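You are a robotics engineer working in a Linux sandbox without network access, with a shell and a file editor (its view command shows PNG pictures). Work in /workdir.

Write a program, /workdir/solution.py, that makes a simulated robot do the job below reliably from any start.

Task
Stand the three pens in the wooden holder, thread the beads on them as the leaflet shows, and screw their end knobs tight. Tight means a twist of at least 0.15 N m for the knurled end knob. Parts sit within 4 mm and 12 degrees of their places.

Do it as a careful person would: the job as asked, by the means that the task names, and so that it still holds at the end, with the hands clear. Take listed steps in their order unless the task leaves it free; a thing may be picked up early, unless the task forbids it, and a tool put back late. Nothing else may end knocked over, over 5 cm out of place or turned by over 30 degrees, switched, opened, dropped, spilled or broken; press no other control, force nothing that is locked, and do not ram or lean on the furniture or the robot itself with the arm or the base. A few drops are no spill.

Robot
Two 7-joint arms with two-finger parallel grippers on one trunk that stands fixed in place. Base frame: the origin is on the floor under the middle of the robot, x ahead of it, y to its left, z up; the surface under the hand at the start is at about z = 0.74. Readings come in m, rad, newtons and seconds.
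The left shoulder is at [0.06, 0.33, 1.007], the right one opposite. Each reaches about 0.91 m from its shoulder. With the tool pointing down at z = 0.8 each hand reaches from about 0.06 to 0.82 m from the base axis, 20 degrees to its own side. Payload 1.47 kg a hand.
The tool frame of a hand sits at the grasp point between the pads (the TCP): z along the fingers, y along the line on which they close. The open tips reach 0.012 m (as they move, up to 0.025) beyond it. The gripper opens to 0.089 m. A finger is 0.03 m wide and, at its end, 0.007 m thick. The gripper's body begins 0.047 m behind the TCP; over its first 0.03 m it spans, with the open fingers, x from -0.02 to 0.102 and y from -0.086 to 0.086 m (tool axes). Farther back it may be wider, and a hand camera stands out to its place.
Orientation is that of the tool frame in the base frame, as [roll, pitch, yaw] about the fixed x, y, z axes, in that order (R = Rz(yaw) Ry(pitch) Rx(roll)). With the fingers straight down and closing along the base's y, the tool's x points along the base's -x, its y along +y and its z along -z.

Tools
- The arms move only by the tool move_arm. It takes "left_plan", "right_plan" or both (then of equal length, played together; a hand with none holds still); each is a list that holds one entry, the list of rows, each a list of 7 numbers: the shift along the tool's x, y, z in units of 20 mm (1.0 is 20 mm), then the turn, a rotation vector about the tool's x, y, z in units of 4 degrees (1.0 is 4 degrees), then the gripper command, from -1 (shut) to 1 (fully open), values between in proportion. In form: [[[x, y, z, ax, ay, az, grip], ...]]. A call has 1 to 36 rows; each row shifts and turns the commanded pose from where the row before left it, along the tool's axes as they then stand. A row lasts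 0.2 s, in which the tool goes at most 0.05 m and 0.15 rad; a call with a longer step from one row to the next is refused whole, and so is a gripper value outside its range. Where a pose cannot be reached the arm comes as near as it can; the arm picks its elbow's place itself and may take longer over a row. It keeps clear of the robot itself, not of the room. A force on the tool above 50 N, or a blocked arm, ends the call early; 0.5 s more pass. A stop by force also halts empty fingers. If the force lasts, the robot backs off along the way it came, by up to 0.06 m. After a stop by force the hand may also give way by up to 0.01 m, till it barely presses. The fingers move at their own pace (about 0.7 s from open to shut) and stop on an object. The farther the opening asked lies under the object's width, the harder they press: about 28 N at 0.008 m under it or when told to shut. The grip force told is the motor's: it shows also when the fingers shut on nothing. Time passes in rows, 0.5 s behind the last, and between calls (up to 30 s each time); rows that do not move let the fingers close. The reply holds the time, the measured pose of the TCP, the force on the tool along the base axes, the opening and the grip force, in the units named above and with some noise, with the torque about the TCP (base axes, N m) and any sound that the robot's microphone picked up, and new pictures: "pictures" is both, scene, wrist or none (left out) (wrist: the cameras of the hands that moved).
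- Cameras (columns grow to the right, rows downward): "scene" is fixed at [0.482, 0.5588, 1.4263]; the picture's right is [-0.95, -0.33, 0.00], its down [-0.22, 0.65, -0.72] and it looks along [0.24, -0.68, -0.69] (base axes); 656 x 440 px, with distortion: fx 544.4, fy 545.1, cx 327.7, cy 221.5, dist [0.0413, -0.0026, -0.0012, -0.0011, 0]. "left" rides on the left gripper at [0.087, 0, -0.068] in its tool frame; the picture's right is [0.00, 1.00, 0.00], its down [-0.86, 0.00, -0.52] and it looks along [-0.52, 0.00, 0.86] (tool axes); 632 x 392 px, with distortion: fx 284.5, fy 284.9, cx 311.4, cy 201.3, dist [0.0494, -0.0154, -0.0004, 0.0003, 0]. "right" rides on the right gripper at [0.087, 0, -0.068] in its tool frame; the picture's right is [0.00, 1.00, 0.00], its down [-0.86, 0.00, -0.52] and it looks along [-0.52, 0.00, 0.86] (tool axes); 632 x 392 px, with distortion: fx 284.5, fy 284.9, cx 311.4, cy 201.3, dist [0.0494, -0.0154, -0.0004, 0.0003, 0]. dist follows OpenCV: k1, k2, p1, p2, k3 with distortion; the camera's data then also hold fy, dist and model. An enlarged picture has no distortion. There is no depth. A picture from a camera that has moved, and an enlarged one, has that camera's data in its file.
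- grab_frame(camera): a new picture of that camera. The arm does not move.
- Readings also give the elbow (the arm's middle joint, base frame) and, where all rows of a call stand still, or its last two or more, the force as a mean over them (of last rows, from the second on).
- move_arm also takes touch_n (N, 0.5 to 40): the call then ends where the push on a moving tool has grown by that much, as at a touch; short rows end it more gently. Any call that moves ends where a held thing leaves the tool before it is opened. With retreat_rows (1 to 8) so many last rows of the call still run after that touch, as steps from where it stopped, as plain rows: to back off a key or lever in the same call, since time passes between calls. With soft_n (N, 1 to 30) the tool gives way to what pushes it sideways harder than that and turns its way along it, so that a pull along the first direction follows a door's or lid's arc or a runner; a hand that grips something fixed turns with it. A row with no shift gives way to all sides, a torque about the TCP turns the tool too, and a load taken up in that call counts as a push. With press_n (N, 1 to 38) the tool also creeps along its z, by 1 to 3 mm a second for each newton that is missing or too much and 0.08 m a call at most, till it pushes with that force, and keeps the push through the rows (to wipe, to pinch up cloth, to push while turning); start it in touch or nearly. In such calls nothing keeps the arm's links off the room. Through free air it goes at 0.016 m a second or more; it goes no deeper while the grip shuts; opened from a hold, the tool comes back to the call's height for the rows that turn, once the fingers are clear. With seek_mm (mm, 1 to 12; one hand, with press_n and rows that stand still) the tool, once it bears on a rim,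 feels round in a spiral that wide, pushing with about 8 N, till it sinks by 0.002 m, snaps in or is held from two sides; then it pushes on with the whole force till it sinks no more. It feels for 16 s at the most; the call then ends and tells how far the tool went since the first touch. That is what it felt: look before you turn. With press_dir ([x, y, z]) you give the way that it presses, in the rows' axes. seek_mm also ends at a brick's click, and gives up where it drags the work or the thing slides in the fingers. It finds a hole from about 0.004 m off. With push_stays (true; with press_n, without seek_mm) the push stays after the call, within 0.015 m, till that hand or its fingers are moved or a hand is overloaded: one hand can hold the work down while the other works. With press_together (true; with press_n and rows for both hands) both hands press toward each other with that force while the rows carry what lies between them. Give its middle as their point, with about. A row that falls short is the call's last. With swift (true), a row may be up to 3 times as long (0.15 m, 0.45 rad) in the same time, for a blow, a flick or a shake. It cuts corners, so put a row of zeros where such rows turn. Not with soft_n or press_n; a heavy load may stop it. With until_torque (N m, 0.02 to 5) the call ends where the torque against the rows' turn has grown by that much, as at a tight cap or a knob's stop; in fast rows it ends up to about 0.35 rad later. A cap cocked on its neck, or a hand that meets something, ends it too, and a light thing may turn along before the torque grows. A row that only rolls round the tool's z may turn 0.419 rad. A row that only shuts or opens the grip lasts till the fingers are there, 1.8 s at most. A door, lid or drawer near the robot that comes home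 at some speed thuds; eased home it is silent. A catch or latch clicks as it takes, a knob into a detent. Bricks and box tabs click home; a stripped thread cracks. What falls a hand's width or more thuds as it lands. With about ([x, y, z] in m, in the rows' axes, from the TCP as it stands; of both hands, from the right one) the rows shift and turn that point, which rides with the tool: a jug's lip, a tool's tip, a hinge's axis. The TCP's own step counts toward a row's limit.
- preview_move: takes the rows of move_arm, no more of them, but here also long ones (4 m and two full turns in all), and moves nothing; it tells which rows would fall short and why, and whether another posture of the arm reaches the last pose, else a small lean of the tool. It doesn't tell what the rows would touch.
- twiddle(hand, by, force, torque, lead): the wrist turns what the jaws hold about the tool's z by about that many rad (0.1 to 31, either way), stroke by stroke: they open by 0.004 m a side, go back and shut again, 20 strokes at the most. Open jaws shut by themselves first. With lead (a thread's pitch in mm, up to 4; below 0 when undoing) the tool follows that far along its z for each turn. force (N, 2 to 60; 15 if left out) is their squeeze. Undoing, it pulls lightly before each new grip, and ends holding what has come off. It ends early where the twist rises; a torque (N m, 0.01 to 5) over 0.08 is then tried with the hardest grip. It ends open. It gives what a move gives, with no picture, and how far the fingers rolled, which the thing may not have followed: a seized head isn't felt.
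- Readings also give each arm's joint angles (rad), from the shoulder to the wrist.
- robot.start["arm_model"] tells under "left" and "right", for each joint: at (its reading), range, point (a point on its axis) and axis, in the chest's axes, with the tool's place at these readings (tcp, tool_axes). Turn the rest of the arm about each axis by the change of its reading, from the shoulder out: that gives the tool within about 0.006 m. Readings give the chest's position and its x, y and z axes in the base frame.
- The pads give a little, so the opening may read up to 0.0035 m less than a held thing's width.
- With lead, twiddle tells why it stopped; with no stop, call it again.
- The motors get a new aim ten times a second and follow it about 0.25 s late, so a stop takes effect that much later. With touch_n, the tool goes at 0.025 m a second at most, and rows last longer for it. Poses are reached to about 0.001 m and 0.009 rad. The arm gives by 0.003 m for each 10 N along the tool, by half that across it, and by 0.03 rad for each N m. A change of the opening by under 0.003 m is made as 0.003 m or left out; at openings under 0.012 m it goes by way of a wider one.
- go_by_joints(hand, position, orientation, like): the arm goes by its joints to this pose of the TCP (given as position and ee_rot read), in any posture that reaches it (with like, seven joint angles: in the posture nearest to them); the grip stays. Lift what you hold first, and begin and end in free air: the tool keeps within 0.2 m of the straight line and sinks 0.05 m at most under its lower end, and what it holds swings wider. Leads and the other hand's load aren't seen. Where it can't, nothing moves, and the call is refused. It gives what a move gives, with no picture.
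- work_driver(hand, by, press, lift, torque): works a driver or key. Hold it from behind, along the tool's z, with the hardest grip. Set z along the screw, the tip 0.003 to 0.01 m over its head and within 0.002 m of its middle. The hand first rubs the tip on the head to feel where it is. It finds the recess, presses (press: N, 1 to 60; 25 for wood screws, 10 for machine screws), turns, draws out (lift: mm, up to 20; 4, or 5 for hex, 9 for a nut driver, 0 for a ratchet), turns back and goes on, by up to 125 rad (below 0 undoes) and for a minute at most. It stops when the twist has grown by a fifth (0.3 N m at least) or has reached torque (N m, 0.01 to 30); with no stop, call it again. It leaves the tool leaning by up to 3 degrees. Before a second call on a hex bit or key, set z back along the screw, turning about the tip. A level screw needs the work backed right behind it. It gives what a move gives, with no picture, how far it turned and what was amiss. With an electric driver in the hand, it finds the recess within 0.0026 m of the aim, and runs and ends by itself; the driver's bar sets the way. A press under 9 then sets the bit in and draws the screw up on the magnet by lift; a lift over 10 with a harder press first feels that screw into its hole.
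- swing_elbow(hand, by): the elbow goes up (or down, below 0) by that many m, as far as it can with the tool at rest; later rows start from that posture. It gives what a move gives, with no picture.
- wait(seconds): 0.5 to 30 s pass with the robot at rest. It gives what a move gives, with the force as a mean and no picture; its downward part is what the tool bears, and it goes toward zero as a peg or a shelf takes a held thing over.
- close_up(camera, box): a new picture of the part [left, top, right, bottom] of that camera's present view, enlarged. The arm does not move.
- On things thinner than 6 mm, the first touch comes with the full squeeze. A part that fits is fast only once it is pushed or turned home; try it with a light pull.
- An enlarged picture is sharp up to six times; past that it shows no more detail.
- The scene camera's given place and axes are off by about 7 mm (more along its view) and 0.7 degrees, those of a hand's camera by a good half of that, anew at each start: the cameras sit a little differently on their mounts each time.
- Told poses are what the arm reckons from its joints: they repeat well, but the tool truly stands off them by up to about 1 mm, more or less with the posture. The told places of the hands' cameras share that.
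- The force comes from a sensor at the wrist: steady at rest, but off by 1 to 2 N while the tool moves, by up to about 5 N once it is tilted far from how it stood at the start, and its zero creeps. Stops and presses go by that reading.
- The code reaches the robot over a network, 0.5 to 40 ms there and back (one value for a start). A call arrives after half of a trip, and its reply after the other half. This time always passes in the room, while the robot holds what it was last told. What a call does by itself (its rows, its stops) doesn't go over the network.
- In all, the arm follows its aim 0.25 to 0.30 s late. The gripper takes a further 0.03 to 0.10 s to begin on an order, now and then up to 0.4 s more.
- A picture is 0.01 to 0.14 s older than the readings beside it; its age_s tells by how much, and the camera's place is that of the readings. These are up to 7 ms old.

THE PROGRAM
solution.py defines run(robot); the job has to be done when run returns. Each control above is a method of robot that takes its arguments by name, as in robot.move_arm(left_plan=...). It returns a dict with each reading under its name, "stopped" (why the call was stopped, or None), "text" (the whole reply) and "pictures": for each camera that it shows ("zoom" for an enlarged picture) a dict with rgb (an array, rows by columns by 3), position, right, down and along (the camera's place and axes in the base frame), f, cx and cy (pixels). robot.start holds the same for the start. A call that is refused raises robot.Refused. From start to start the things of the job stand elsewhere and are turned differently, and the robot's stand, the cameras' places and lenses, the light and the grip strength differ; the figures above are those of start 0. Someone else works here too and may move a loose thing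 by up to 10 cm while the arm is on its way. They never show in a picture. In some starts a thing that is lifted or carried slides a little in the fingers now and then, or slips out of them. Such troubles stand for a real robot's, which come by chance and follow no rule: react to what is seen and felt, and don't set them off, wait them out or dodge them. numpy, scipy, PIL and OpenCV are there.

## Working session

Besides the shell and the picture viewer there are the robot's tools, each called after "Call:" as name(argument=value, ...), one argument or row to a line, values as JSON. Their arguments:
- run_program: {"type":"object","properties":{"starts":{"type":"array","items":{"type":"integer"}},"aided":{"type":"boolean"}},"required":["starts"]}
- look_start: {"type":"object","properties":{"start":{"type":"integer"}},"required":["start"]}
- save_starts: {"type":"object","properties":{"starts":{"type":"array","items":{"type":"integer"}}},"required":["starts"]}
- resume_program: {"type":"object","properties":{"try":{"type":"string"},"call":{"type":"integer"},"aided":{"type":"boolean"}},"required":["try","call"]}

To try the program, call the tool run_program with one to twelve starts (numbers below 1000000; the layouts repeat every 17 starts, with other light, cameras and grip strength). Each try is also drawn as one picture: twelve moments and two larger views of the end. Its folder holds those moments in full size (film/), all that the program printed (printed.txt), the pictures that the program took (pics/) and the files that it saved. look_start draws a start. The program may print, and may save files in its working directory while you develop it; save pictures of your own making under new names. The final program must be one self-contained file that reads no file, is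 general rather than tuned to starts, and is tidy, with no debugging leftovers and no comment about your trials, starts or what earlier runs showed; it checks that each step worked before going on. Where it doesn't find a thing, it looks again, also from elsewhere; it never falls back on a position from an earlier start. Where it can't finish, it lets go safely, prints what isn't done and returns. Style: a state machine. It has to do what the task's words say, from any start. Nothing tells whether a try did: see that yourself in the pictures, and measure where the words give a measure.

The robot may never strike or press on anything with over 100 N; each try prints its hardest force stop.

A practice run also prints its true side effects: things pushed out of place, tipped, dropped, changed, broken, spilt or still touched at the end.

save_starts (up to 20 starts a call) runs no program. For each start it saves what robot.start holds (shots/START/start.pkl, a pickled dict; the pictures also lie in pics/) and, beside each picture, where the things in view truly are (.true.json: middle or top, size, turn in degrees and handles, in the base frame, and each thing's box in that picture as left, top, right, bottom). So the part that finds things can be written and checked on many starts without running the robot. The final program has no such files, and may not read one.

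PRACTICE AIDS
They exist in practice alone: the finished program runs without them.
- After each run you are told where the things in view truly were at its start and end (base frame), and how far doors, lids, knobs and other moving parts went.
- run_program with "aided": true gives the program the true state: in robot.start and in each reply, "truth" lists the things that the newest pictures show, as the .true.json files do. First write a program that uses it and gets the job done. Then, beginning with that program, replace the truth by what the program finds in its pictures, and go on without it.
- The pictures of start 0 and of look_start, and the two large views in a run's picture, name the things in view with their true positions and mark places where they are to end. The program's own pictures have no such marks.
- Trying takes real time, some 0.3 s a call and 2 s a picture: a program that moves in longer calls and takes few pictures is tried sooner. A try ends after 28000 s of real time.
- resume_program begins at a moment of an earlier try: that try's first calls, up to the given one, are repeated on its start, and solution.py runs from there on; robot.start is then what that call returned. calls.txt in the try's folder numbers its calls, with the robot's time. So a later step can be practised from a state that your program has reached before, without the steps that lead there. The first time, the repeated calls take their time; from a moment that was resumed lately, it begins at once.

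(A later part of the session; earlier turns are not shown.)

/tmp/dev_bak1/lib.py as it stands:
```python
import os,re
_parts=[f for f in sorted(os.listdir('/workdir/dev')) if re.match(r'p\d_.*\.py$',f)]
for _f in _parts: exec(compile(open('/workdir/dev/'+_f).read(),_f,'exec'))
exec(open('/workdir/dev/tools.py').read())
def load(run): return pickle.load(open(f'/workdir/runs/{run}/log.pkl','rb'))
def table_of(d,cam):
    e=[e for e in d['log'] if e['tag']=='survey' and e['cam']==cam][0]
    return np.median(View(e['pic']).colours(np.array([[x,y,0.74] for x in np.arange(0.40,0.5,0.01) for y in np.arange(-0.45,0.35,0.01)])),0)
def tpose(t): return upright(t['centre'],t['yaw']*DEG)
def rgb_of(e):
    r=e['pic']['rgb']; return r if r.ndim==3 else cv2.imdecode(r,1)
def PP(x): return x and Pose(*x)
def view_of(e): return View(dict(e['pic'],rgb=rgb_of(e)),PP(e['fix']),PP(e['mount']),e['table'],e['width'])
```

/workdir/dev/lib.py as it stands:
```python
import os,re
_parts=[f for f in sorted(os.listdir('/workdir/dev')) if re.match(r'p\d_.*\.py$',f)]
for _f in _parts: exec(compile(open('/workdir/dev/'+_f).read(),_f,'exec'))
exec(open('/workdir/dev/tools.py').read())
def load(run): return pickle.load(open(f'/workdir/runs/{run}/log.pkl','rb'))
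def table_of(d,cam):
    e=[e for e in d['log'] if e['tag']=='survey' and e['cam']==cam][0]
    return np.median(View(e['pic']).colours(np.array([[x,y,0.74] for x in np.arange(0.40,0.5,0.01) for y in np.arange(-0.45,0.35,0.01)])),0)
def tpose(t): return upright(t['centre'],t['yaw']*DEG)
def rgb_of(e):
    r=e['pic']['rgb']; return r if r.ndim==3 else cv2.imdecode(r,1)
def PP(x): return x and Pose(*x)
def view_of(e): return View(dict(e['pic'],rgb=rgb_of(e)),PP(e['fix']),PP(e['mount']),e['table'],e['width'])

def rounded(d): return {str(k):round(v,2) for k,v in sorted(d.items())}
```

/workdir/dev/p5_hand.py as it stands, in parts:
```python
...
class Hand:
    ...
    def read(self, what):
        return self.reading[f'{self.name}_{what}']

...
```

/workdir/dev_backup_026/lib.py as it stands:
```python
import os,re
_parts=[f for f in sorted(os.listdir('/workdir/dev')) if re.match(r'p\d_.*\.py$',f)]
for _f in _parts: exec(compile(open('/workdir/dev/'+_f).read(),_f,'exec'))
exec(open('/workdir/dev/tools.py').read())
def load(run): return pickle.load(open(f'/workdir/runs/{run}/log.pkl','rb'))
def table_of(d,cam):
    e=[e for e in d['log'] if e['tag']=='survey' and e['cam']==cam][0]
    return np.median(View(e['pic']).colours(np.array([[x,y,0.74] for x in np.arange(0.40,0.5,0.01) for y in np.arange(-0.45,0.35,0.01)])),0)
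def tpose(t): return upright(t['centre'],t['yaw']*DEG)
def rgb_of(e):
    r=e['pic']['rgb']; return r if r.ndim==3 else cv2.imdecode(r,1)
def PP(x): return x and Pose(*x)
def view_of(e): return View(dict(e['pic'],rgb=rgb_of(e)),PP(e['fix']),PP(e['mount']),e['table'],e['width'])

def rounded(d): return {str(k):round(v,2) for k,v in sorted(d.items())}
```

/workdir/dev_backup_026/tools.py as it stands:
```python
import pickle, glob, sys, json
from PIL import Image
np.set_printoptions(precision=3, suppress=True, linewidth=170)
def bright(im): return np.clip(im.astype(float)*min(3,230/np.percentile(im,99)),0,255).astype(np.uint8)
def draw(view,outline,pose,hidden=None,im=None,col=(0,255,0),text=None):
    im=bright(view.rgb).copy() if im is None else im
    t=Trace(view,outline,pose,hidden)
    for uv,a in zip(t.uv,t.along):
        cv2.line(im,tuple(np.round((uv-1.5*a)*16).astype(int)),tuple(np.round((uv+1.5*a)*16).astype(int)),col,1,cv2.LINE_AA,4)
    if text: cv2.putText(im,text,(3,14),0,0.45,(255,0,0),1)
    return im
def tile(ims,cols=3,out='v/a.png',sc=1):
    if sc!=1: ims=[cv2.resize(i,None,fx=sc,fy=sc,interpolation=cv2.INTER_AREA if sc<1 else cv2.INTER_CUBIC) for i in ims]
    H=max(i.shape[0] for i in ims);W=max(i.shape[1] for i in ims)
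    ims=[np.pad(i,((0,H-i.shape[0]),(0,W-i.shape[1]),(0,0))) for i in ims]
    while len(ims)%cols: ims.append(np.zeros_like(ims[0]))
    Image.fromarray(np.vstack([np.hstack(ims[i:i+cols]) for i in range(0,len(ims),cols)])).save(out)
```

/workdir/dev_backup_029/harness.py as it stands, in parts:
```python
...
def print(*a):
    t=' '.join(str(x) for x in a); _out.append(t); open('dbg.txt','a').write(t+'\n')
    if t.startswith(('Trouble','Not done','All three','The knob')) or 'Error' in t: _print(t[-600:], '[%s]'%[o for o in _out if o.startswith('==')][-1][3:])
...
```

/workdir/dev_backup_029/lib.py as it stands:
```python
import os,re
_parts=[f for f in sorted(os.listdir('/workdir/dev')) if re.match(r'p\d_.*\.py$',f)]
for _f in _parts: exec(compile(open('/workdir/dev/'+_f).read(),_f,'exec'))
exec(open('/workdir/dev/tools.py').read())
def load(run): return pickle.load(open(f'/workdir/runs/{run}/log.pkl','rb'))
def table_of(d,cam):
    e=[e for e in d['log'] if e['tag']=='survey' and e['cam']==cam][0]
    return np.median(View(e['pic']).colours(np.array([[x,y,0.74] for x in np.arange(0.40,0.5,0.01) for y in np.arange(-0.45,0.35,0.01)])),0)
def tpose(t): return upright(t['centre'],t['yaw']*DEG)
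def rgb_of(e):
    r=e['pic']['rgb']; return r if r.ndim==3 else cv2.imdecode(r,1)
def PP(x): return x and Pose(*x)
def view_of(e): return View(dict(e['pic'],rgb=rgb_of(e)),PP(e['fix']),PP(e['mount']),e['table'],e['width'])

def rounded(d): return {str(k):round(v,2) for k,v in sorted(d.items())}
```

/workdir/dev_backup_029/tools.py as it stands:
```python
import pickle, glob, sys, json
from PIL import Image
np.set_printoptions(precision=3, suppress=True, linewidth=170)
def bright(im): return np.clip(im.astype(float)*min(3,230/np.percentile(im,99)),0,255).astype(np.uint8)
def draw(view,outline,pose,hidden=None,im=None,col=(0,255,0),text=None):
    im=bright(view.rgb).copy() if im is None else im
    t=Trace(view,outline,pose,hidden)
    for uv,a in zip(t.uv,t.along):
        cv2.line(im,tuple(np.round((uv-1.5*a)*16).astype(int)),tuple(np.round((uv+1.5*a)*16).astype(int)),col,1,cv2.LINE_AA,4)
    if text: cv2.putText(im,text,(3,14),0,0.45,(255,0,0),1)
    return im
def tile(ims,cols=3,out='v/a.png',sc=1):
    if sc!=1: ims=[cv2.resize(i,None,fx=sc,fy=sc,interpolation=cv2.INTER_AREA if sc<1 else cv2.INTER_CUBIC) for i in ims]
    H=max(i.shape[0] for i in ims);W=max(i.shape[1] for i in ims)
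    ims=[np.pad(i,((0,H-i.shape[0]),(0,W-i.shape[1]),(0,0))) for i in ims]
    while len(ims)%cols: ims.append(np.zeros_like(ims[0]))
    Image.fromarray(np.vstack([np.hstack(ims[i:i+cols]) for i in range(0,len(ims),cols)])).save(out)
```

```bash
cd /workdir && echo ---40 && cut -c1-200 runs/030_start40/dbg.txt | head -24; echo ---27; grep -A22 "hold_pen knob of the teal" runs/030_start27/dbg.txt | cut -c1-220; echo ---32; grep -A22 "find_part white round" runs/030_start32/dbg.txt | cut -c1-220 | head -30; python - <<'E'
exec(open('/workdir/dev/lib.py').read())
for run,a,b in (('030_start40',0,12),('030_start32',145,156),('030_start27',500,516)):
    d=load(run); print(run, d['start']['right_joint angles'], d['start']['right_position'])
    for n,tag,call,h,q,el,tcp,clock in d['joints']:
        if a<=n<=b and (h=='right' or run.endswith('27') and n>509): print('  ',n,tag,call,h,q.round(2),np.round(el,2),np.round(tcp,3))
E
```

```text
---40
== 0 survey  t=0
   [call 4 ["right hand out of reach, approached as far as the arm can: row 9 (row 9: the arm would meet the robot's body; short by 0.005 m and 0.07 rad)"]]
Trouble: right arm: the pose is out of reach.
== 4 recover  t=10
== 6 find_holder  t=11
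   swing left [ 0.  -0.2  0.3  2.3 -0.1  0.6  0.4] [-0.  -0.1  0.1  2.1  0.1  1.  -0.4] [0.0948, 0.328, 1.3029] [ 0.2 -0.1  0.1]
   [call 9 ['right hand out of reach, approached as far as the arm can: row 2 (row 2: joint 7 at its end (1 is at the shoulder); short by 0.012 m and 0.122 rad)']]
Trouble: right arm: the pose is out of reach.
== 9 recover  t=15
== 11 find_holder  t=17
   [call 12 ['right hand out of reach, approached as far as the arm can: row 2 (row 2: joint 7 at its end (1 is at the shoulder); short by 0.012 m and 0.122 rad)']]
Trouble: right arm: the pose is out of reach.
== 12 recover  t=18
== 14 find_holder  t=20
   [call 15 ['right hand out of reach, approached as far as the arm can: row 2 (row 2: joint 7 at its end (1 is at the shoulder); short by 0.012 m and 0.122 rad)']]
Trouble: right arm: the pose is out of reach.
== 15 recover  t=21
== 17 find_holder  t=23
   [call 18 ['right hand out of reach, approached as far as the arm can: row 2 (row 2: joint 7 at its end (1 is at the shoulder); short by 0.012 m and 0.122 rad)']]
Trouble: right arm: the pose is out of reach.
== 18 recover  t=24
== 20 find_holder  t=26
   [call 21 ['right hand out of reach, approached as far as the arm can: row 2 (row 2: joint 7 at its end (1 is at the shoulder); short by 0.012 m and 0.122 rad)']]
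Trouble: right arm: the pose is out of reach.
---27
== 499 hold_pen knob of the teal pen t=711
   swing left [ 0.2  0.   0.5  2.   0.   1.2 -2.2] [-0.1 -0.1  0.1  2.1  0.1  1.  -0.5] [0.094, 0.3271, 1.3029] [0.  0.2 0. ]
   keeper 0.0121 [0.2, -0.6, 0.0] [0.183, 0.628, 0.072, 2.159, 1.496, 1.401, -2.782] [0.2701, -0.2871, 1.213]
== 507 run_down knob of the teal pen t=727
   threaded [-0.301  4.284 -0.614] {'flat': 0.18, 'rim': 0.51, 'shoulder': 0.35}
Trouble: the knob is not on its pen.
== 509 recover knob of the teal pen t=732
   [call 514 ['right hand out of reach, approached as far as the arm can: row 12 (row 12: the arm would meet the other arm; short by 0.0 m and 0.052 rad)']]
Trouble: right arm: the pose is out of reach.
== 514 recover knob of the teal pen t=741
Trouble: left arm: the pose is out of reach.
== 515 recover knob of the teal pen t=742
   [call 516 ['left hand out of reach, approached as far as the arm can: row 1 (row 1: the arm would meet the other arm; short by 0.01 m and 0.0 rad)']]
Trouble: left arm: the pose is out of reach.
== 516 recover knob of the teal pen t=743
   [call 517 ['left hand out of reach, approached as far as the arm can: row 1 (row 1: the arm would meet the other arm; short by 0.01 m and 0.0 rad)']]
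Trouble: left arm: the pose is out of reach.
== 517 recover knob of the teal pen t=744
   [call 518 ['left hand out of reach, approached as far as the arm can: row 1 (row 1: the arm would meet the other arm; short by 0.01 m and 0.0 rad)']]
Trouble: left arm: the pose is out of reach.
== 518 recover knob of the teal pen t=745
   [call 519 ['left hand out of reach, approached as far as the arm can: row 1 (row 1: the arm would meet the other arm; short by 0.01 m and 0.0 rad)']]
Trouble: left arm: the pose is out of reach.
---32
== 145 find_part white round bead t=222
   swing left [ 0.2  0.2  0.2  1.8 -0.   1.2 -1.4] [ 0.  -0.1 -0.   2.1  0.1  1.  -0.4] [0.0949, 0.329, 1.3029] [-0.4  0.3  0.2]
   candidate [ 0.464 -0.586  0.754] [0.3, 0.35, 0.56, 0.37] [ 0.46  -0.592  0.754] [-0.01  -0.64   0.769]
      tint [-0.326 -0.073 -0.157] white 0.98
== 150 pick_turned white round bead t=229
   grasp right -91 [-10.  -0.  18.] [ 0.  0. -1.]
   [call 151 move_arm stopped: stopped in row 18 (right hand): the force on the tool passed its limit at 57 N (the readings are from after the stop); the commanded pose is now the measured one]
Trouble: right arm: stopped in row 18 (right hand): the force on the tool passed its limit at 57 N (the readings are from after the stop); the commanded pose is now the measured one.
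== 151 recover white round bead t=237
== 153 find_part white round bead t=238
   [call 154 move_arm stopped: stopped in row 12 (right hand): the force on the tool passed its limit at 54 N (the readings are from after the stop); the commanded pose is now the measured one]
Trouble: right arm: stopped in row 12 (right hand): the force on the tool passed its limit at 54 N (the readings are from after the stop); the commanded pose is now the measured one.
== 154 recover white round bead t=242
== 156 find_part white round bead t=244
   [call 157 move_arm stopped: stopped in row 5 (right hand): the force on the tool passed its limit at 57 N (the readings are from after the stop); the commanded pose is now the measured one]
Trouble: right arm: stopped in row 5 (right hand): the force on the tool passed its limit at 57 N (the readings are from after the stop); the commanded pose is now the measured one.
== 157 recover white round bead t=245
== 159 find_part white round bead t=248
   [call 160 move_arm stopped: stopped in row 5 (right hand): the force on the tool passed its limit at 57 N (the readings are from after the stop); the commanded pose is now the measured one]
Trouble: right arm: stopped in row 5 (right hand): the force on the tool passed its limit at 57 N (the readings are from after the stop); the commanded pose is now the measured one.
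== 160 recover white round bead t=249
== 162 find_part white round bead t=252
   [call 163 move_arm stopped: stopped in row 5 (right hand): the force on the tool passed its limit at 57 N (the readings are from after the stop); the commanded pose is now the measured one]
Trouble: right arm: stopped in row 5 (right hand): the force on the tool passed its limit at 57 N (the readings are from after the stop); the commanded pose is now the measured one.
== 163 recover white round bead t=253
== 165 find_part white round bead t=255
   [call 166 move_arm stopped: stopped in row 5 (right hand): the force on the tool passed its limit at 59 N (the readings are from after the stop); the commanded pose is now the measured one]
Trouble: right arm: stopped in row 5 (right hand): the force on the tool passed its limit at 59 N (the readings are from after the stop); the commanded pose is now the measured one.
== 166 recover white round bead t=257
== 168 find_part white round bead t=259
030_start40 [-1.138, -0.696, 0.871, 2.213, 0.518, 1.443, 2.669] [0.4242, -0.3247, 1.0299]
   1 survey move_arm right [-1.14 -0.7   0.87  2.21  0.52  1.44  2.67] [ 0.03 -0.17  1.25] [ 0.424 -0.325  1.03 ]
   2 survey move_arm right [-1.14 -0.7   0.87  2.21  0.52  1.44  2.67] [ 0.03 -0.17  1.25] [ 0.424 -0.325  1.03 ]
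   4 survey move_arm right [-2.26 -1.94  0.47  2.05  1.44  2.7   3.06] [ 0.26 -0.12  0.94] [ 0.44  -0.263  1.011]
   5 recover/withdraw move_arm right [-2.26 -1.94  0.47  2.05  1.43  2.7   3.06] [ 0.26 -0.12  0.94] [ 0.439 -0.262  1.012]
   6 recover/withdraw move_arm right [-2.26 -1.94  0.47  2.05  1.43  2.7   3.06] [ 0.26 -0.12  0.94] [ 0.439 -0.262  1.012]
   7 find_holder/use/park move_arm right [-2.26 -1.94  0.47  2.05  1.43  2.7   3.06] [ 0.26 -0.12  0.94] [ 0.439 -0.262  1.012]
   8 find_holder/use/park go_by_joints right [-2.25 -1.94  0.47  2.05  1.43  2.7   3.06] [ 0.26 -0.12  0.94] [ 0.439 -0.262  1.012]
   9 find_holder/travel move_arm right [-2.25 -1.94  0.47  2.05  1.43  2.7   3.06] [ 0.26 -0.12  0.94] [ 0.439 -0.262  1.012]
   10 recover/withdraw move_arm right [-2.25 -1.94  0.47  2.05  1.43  2.7   3.06] [ 0.26 -0.12  0.94] [ 0.439 -0.262  1.012]
   11 recover/withdraw move_arm right [-2.25 -1.94  0.47  2.05  1.43  2.7   3.06] [ 0.26 -0.12  0.94] [ 0.439 -0.262  1.012]
   12 find_holder/travel move_arm right [-2.25 -1.94  0.47  2.05  1.43  2.7   3.06] [ 0.26 -0.12  0.94] [ 0.439 -0.262  1.012]
030_start32 [1.454, -0.307, -0.876, 2.042, -0.244, 1.307, -2.477] [0.4403, -0.1423, 1.0331]
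   145 check_part/withdraw move_arm right [-0.16 -0.06  0.19  2.09  0.1   0.96 -0.46] [ 0.09 -0.32  1.3 ] [ 0.55  -0.298  0.99 ]
   146 find_part/use/park move_arm right [-0.16 -0.06  0.19  2.09  0.1   0.96 -0.46] [ 0.09 -0.32  1.3 ] [ 0.55  -0.298  0.99 ]
   147 find_part/use/park go_by_joints right [-0.16 -0.06  0.19  2.09  0.1   0.96 -0.46] [ 0.09 -0.32  1.3 ] [ 0.55  -0.298  0.99 ]
   148 find_part/travel move_arm right [-0.03  0.19  0.23  1.98 -0.13  0.63  0.18] [ 0.17 -0.32  1.28] [ 0.64  -0.227  0.952]
   151 pick_turned/travel move_arm right [-0.19  0.18 -0.16  2.3  -0.16  0.62  1.22] [ 0.16 -0.36  1.29] [ 0.488 -0.502  0.819]
   152 recover/withdraw move_arm right [-0.2   0.18 -0.15  2.3  -0.12  0.62  1.2 ] [ 0.16 -0.36  1.29] [ 0.489 -0.5    0.819]
   153 recover/withdraw move_arm right [-0.2   0.18 -0.15  2.3  -0.12  0.62  1.2 ] [ 0.16 -0.36  1.29] [ 0.489 -0.5    0.819]
   154 find_part/travel move_arm right [-0.34 -0.03 -0.18  2.29  0.02  0.92 -0.23] [ 0.1  -0.35  1.3 ] [ 0.432 -0.538  0.897]
   155 recover/withdraw move_arm right [-0.34 -0.03 -0.19  2.28  0.02  0.93 -0.24] [ 0.1  -0.35  1.3 ] [ 0.43  -0.542  0.897]
   156 recover/withdraw move_arm right [-0.34 -0.03 -0.18  2.29  0.03  0.92 -0.24] [ 0.1  -0.35  1.3 ] [ 0.43  -0.538  0.895]
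030_start27 [1.618, -0.531, -1.162, 2.053, -0.496, 1.346, -2.508] [0.479, -0.2361, 1.0139]
   500 hold_pen/use/park move_arm right [ 0.22 -0.06 -0.18  2.09  0.06  0.95 -0.43] [ 0.1  -0.33  1.3 ] [ 0.55 -0.3   0.99]
   501 hold_pen/use/park go_by_joints right [ 0.22 -0.06 -0.18  2.09  0.06  0.95 -0.43] [ 0.1  -0.33  1.3 ] [ 0.55 -0.3   0.99]
   502 hold_pen/come_sideways/travel move_arm right [ 0.46  0.05  0.06  2.26 -0.01  0.84 -1.3 ] [ 0.12 -0.3   1.3 ] [ 0.45  -0.107  0.88 ]
   503 hold_pen/come_sideways move_arm right [ 0.24  0.13 -0.05  2.28  0.95  1.06 -2.26] [ 0.15 -0.31  1.29] [ 0.45  -0.107  0.88 ]
   505 hold_pen move_arm right [ 0.13  0.62  0.02  2.16  1.42  1.46 -2.77] [ 0.27 -0.3   1.22] [ 0.431 -0.034  0.819]
   506 hold_pen move_arm right [ 0.18  0.63  0.07  2.16  1.5   1.4  -2.78] [ 0.27 -0.29  1.21] [0.421 0.004 0.814]
   507 hold_pen move_arm right [ 0.18  0.63  0.07  2.16  1.5   1.4  -2.78] [ 0.27 -0.29  1.21] [0.421 0.004 0.814]
   508 run_down/travel move_arm right [ 0.18  0.63  0.07  2.16  1.5   1.4  -2.78] [ 0.27 -0.29  1.21] [0.421 0.004 0.814]
   510 recover/withdraw move_arm left [ 0.17  0.05  0.55  2.07 -0.03  1.03  2.64] [0.11 0.29 1.3 ] [0.417 0.019 0.939]
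   510 recover/withdraw move_arm right [ 0.18  0.63  0.07  2.16  1.5   1.4  -2.78] [ 0.27 -0.29  1.21] [0.421 0.004 0.814]
   511 recover/withdraw move_arm left [ 0.17  0.05  0.55  2.07 -0.03  1.03  2.64] [0.11 0.29 1.3 ] [0.417 0.019 0.939]
   511 recover/withdraw move_arm right [ 0.18  0.63  0.07  2.16  1.5   1.4  -2.78] [ 0.27 -0.29  1.21] [0.421 0.004 0.814]
   512 recover/withdraw move_arm left [ 0.17  0.05  0.55  2.07 -0.03  1.03  2.64] [0.11 0.29 1.3 ] [0.417 0.019 0.939]
   512 recover/withdraw move_arm right [ 0.08  0.61  0.    2.15  1.36  1.5  -2.76] [ 0.27 -0.31  1.22] [ 0.438 -0.063  0.824]
   513 recover/withdraw move_arm left [ 0.17  0.05  0.55  2.07 -0.03  1.03  2.64] [0.11 0.29 1.3 ] [0.417 0.019 0.939]
   513 recover/withdraw move_arm right [ 0.07  0.45  0.    2.2   1.35  1.52 -2.66] [ 0.23 -0.32  1.25] [ 0.438 -0.063  0.88 ]
   514 recover/withdraw move_arm left [0.15 0.02 0.54 2.14 0.01 0.98 2.59] [0.11 0.3  1.3 ] [0.417 0.034 0.93 ]
   514 recover/withdraw move_arm right [ 0.45  0.05  0.07  2.26  0.21  0.78 -1.43] [ 0.12 -0.3   1.3 ] [ 0.449 -0.076  0.886]
   515 recover/withdraw move_arm left [0.15 0.02 0.54 2.14 0.01 0.98 2.59] [0.11 0.3  1.3 ] [0.417 0.034 0.93 ]
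   515 recover/withdraw move_arm right [ 0.45  0.05  0.07  2.26  0.21  0.78 -1.43] [ 0.12 -0.3   1.3 ] [ 0.449 -0.076  0.886]
   516 recover/withdraw move_arm left [0.15 0.02 0.54 2.14 0.01 0.98 2.59] [0.11 0.3  1.3 ] [0.417 0.034 0.93 ]
   516 recover/withdraw move_arm right [ 0.45  0.05  0.07  2.26  0.21  0.78 -1.43] [ 0.12 -0.3   1.3 ] [ 0.449 -0.076  0.886]
```

View /workdir/runs/030_start32/film.png

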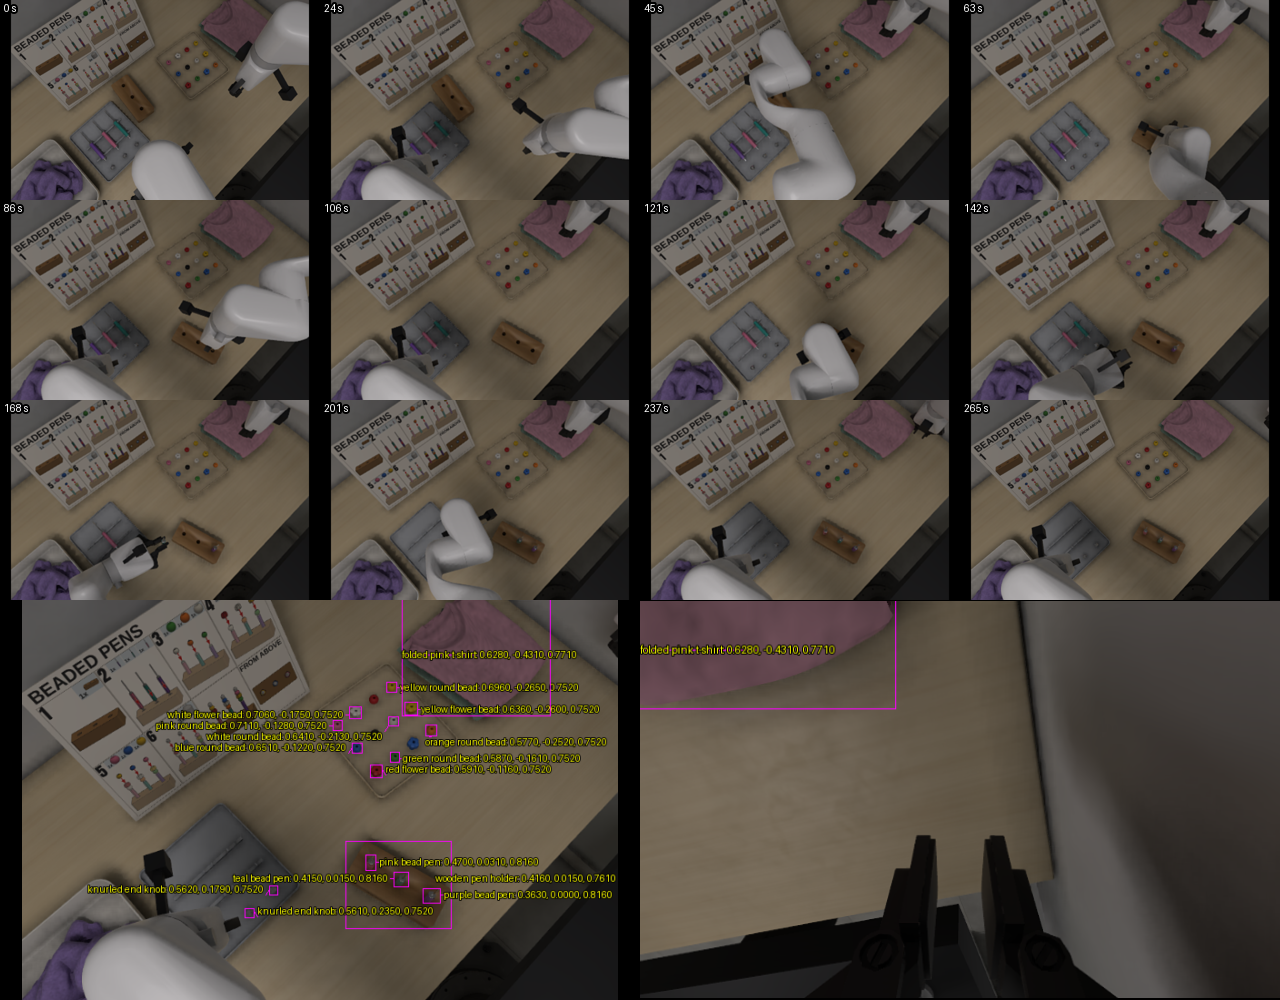

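```bash
cd /workdir && echo ---19; awk '/thread_bead white round/&&!a{a=1;c=14} c&&c--' runs/030_start19/dbg.txt | cut -c1-170;  awk '/find_part knob of the pink/&&!a{a=1;c=18} c&&c--' runs/030_start19/dbg.txt | cut -c1-170; awk '/find_part knob of the teal/&&!a{a=1;c=50} c&&c--' runs/030_start19/dbg.txt | grep -v swing | cut -c1-170; echo ---22; awk '/find_part knob of the teal/&&!a{a=1;c=18} c&&c--' runs/030_start22/dbg.txt | cut -c1-170; echo ---29; awk '/stand_pen pink/&&!a{a=1;c=18} c&&c--' runs/030_start29/dbg.txt | cut -c1-220
```

```text
---19
== 155 thread_bead white round bead t=240
   rod [-0.172 -0.519  0.006] {'edge': 0.98, 'rod': 0.94, 'top': 0.62}
   held [ 0.179  0.052 16.984] [-0.194  0.    18.554] [-0.385  0.005 -0.923] [0.61, 0.6, 0.33, 0.81] 0.0185
   held [-0.032  0.049 17.146] [-0.234  0.043 17.385] [-0.673  0.016 -0.74 ] [0.58, 0.64, 0.63, 0.66, 0.61] 0.0185
   miss [ 0.178 -0.644  3.725]
Trouble: the white round bead does not go onto the rod.
== 163 recover white round bead t=249
== 168 lay_down white round bead t=256
   spot [ 0. -0.  0.] 0.0 0.023748599
== 175 find_part white round bead t=269
   candidate [ 0.368 -0.114  0.754] [0.86, 0.49] [ 0.367 -0.116  0.75 ] [-0.002 -0.     1.   ]
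      tint [ 0.378 -0.077 -0.159] white 0.96
== 178 pick_turned white round bead t=272
   grasp right -43 [ 0.  0. 18.] [ 0.  0. -1.]
== 392 find_part knob of the pink pen t=537
   swing right [ 0.6  0.2  0.2  1.7 -0.   1.2  0.5] [ 0.2 -0.1 -0.1  2.1  0.1  1.  -0.4] [0.0949, -0.3311, 1.3029] [ 0.9  1.2 -0.2]
   candidate [0.605 0.22  0.752] [0.86, 0.25] [0.606 0.22  0.754] [0.008 0.004 1.   ]
== 397 pick_turned knob of the pink pen t=543
   grasp left -6 [ 0.  0. 18.] [ 0.  0. -1.]
   part [-0.249  1.023 -0.737] [605.797 220.798 752.947] {'flat': 0.97, 'rim': 0.8, 'shoulder': 0.71}
   part [-5.715 -0.272  0.42 ] [600.082 220.526 753.367] {'flat': 0.2, 'rim': 0.13, 'shoulder': 0.17}
Trouble: the knob of the pink pen is not where it was.
== 401 recover knob of the pink pen t=548
== 403 find_part knob of the pink pen t=551
   candidate [0.603 0.277 0.752] [0.9, 0.25] [0.603 0.275 0.753] [ 0.004 -0.005  1.   ]
== 406 pick_turned knob of the pink pen t=553
   grasp left -3 [ 0.  0. 18.] [ 0.  0. -1.]
   part [-0.151  0.868 -0.453] [602.984 276.294 752.32 ] {'flat': 0.92, 'rim': 0.76, 'shoulder': 0.79}
   part [0.049 0.04  0.52 ] [603.033 276.333 752.84 ] {'flat': 0.95, 'rim': 0.73, 'shoulder': 0.69}
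== 414 start_knob knob of the pink pen t=563
   holder moved 1.9
   rod [1.144 1.608 0.003] {'edge': 0.97, 'rod': 0.99, 'top': 0.71}
== 509 find_part knob of the teal pen t=717
   candidate [0.604 0.19  0.752] [0.89, 0.27] [0.604 0.19  0.754] [0.007 0.001 1.   ]
== 514 pick_turned knob of the teal pen t=723
   grasp left -7 [ 0.  0. 18.] [ 0.  0. -1.]
   part [-0.212  0.95  -0.528] [604.012 190.517 753.217] {'flat': 0.97, 'rim': 0.83, 'shoulder': 0.57}
   part [-0.164 -0.082 -0.93 ] [603.848 190.436 752.287] {'flat': 0.47, 'rim': 0.6, 'shoulder': 0.47}
Trouble: the fingers met something beside the knob of the teal pen.
== 520 recover knob of the teal pen t=731
== 522 find_part knob of the teal pen t=733
   candidate [0.604 0.189 0.752] [0.81, 0.27] [0.605 0.189 0.754] [0.008 0.005 1.   ]
== 525 pick_turned knob of the teal pen t=735
   grasp left 23 [ 0.  0. 18.] [ 0.  0. -1.]
   part [-0.174  0.951 -0.624] [604.454 190.311 753.491] {'flat': 1.0, 'rim': 0.84, 'shoulder': 0.64}
   part [-0.057 -0.098 -0.282] [604.398 190.214 753.208] {'flat': 0.9, 'rim': 0.75, 'shoulder': 0.59}
Trouble: the fingers met something beside the knob of the teal pen.
== 531 recover knob of the teal pen t=743
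== 533 find_part knob of the teal pen t=745
   candidate [0.604 0.19  0.752] [0.84, 0.26] [0.605 0.189 0.754] [0.007 0.004 1.   ]
== 536 pick_turned knob of the teal pen t=747
   grasp left -37 [ 0.  0. 18.] [ 0.  0. -1.]
   part [-0.366  0.629 -0.873] [604.391 190.046 752.846] {'flat': 0.99, 'rim': 0.79, 'shoulder': 0.81}
   part [-0.074  0.107 -0.44 ] [604.317 190.153 752.406] {'flat': 0.74, 'rim': 0.63, 'shoulder': 0.67}
Trouble: the fingers met something beside the knob of the teal pen.
== 542 recover knob of the teal pen t=754
== 544 find_part knob of the teal pen t=756
   candidate [0.604 0.19  0.752] [0.83, 0.29] [0.605 0.189 0.754] [0.006 0.005 1.   ]
== 547 pick_turned knob of the teal pen t=759
   grasp left 53 [ 0.  0. 18.] [ 0.  0. -1.]
   part [-0.293  0.926 -0.272] [604.399 190.066 753.268] {'flat': 0.91, 'rim': 0.84, 'shoulder': 0.72}
   part [ 0.003 -0.172 -0.517] [604.402 189.894 752.75 ] {'flat': 0.84, 'rim': 0.68, 'shoulder': 0.69}
Trouble: the fingers met something beside the knob of the teal pen.
== 553 recover knob of the teal pen t=766
== 555 find_part knob of the teal pen t=768
   candidate [0.604 0.189 0.752] [0.84, 0.29] [0.605 0.189 0.754] [0.007 0.004 1.   ]
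== 558 pick_turned knob of the teal pen t=771
   grasp left -67 [ 0.  0. 18.] [ 0.  0. -1.]
   part [ 0.09   0.558 -0.653] [604.94  189.741 753.037] {'flat': 0.99, 'rim': 0.77, 'shoulder': 0.86}
   part [-0.016  0.23  -0.797] [604.924 189.971 752.239] {'flat': 0.91, 'rim': 0.64, 'shoulder': 0.62}
== 566 start_knob knob of the teal pen t=782
   rod [1.698 1.999 0.001] {'edge': 1.0, 'rod': 0.96, 'top': 0.66}
   held [-0.154 -0.525 18.003] [ 0.153  0.    17.86 ] [ 0.018 -0.003 -1.   ] [0.95] 0.014
   held [-0.276 -0.532 18.106] [ 0.049 -0.524 17.815] [ 0.018 -0.002 -1.   ] [0.94] 0.014
   miss [-0.503  0.34   3.065]
   depth 1.63 [ 0.197 -0.56  -1.635]
   beneath [-0.7   -0.465  0.   ] {'flat': 0.33, 'mouth': 0.18, 'rim': 0.72}
   threaded [0.747 1.553 3.926] {'flat': 0.96, 'rim': 0.83, 'shoulder': 0.51}
== 579 hold_pen knob of the teal pen t=801
   keeper 0.012 [0.5, -0.5, 0.6] [0.117, 0.634, 0.145, 2.157, 1.447, 1.375, -2.773] [0.2731, -0.297, 1.2121]
---22
== 496 find_part knob of the teal pen t=713
   swing right [ 0.5 -0.2  0.1  2.2  0.   1.1 -1.2] [ 0.2 -0.1 -0.1  2.1  0.1  1.  -0.4] [0.095, -0.3311, 1.303] [ 0.3 -1.4  0. ]
   candidate [0.538 0.141 0.752] [0.83, 0.31] [0.538 0.141 0.753] [ 0.007 -0.004  1.   ]
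== 501 pick_turned knob of the teal pen t=720
   grasp left -11 [ 0.  0. 18.] [ 0.  0. -1.]
   part [-0.018 -0.588 -0.336] [538.156 140.608 753.068] {'flat': 0.98, 'rim': 0.8, 'shoulder': 0.72}
   part [-4.229 -1.335  0.356] [533.927 139.273 753.424] {'flat': 0.2, 'rim': 0.22, 'shoulder': 0.29}
Trouble: the knob of the teal pen is not where it was.
== 505 recover knob of the teal pen t=725
== 507 find_part knob of the teal pen t=727
   candidate [0.57  0.208 0.752] [0.91, 0.26] [0.57  0.207 0.753] [ 0.001 -0.011  1.   ]
== 510 pick_turned knob of the teal pen t=729
   grasp left -7 [ 0.  0. 18.] [ 0.  0. -1.]
   part [ 0.164 -0.394  0.226] [570.077 206.875 753.012] {'flat': 0.99, 'rim': 0.86, 'shoulder': 0.78}
   part [-0.186  0.085 -0.871] [569.891 206.959 752.142] {'flat': 0.88, 'rim': 0.72, 'shoulder': 0.63}
== 518 start_knob knob of the teal pen t=739
   rod [ 3.06  -0.071  0.004] {'edge': 1.0, 'rod': 0.98, 'top': 0.64}
   held [-0.421  0.254 16.173] [ 0.072 -0.    18.059] [ 0.02  -0.005 -1.   ] [0.93] 0.0136
---29
== 119 stand_pen pink pen t=189
   held pen [-1.151 -0.05  -1.073] [-0.1   -0.423 -0.12 ] {'barrel': 0.69, 'collar': 0.75, 'cone': 0.47, 'end': 0.85, 'rod': 0.87} 0.0137
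   held pen [-0.407 -0.05  -1.103] [-0.021 -0.677 -0.193] {'barrel': 0.63, 'collar': 0.8, 'cone': 0.54, 'end': 0.82, 'rod': 0.81} 0.0137
   hole [-0.003  0.226  0.011] 0.95 24 [-0.237, 0.693, 0.353, 2.028, 1.269, 1.433, -2.642]
   seated the pose is out of r 14 [ 4.048 -1.436 20.909] [-2.5, -0.9, 3.9]
Trouble: left arm: the pose is out of reach.
== 131 recover pink pen t=207
   standing [0.231 0.102 0.594] {'barrel': 0.99, 'collar': 0.97, 'end': 0.45, 'rod': 0.93} [ 0.221  0.178 22.56 ] {'barrel': 0.71, 'collar': 0.14, 'end': 0.28, 'rod': 0.98}
== 141 find_part white round bead t=223
   swing left [ 0.1  0.2  0.2  1.8 -0.   1.2 -1.4] [-0.  -0.1  0.   2.1  0.1  0.9 -0.5] [0.0931, 0.3281, 1.3031] [-0.6  0.3 -0.5]
   candidate [ 0.766 -0.266  0.754] [0.5, 0.9] [ 0.766 -0.267  0.752] [-0.002  0.001  1.   ]
   candidate [ 0.708 -0.318  0.754] [0.89, 0.66] [ 0.709 -0.318  0.754] [-0.004 -0.004  1.   ]
      tint [ 0.078 -0.065 -0.145] white 0.99
== 147 pick_turned white round bead t=230
   grasp right -14 [ 0.  0. 18.] [ 0.  0. -1.]
   part [-0.009 -0.263  0.277] [ 709.353 -317.833  753.994] {'bore': 0.99, 'flat': 0.73, 'mouth': 0.97, 'rim': 0.9}
   part [-0.174  0.002 -1.085] [ 709.179 -317.831  752.909] {'bore': 0.87, 'flat': 0.73, 'mouth': 0.79, 'rim': 0.73}
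== 155 thread_bead white round bead t=241
```

```bash
cd /workdir && python - <<'E'
exec(open('/workdir/dev/lib.py').read())
ims=[]
for run,ns in (('030_start27',(509,)),('030_start19',(399,520,522)),('030_start22',(503,505))):
    d=load(run)
    for i,e in enumerate(d['log']):
        if e['n'] in ns or (run=='030_start19' and e['n'] in (400,401)):
            im=bright(rgb_of(e)).copy(); cv2.putText(im,f"{run[-7:]} {i} #{e['n']} {e['tag'].split('/')[-1]}",(3,18),0,0.6,(255,0,0),2); ims.append(im)
print(len(ims)); tile(ims,3,sc=0.85)
E
```

```text
5
```

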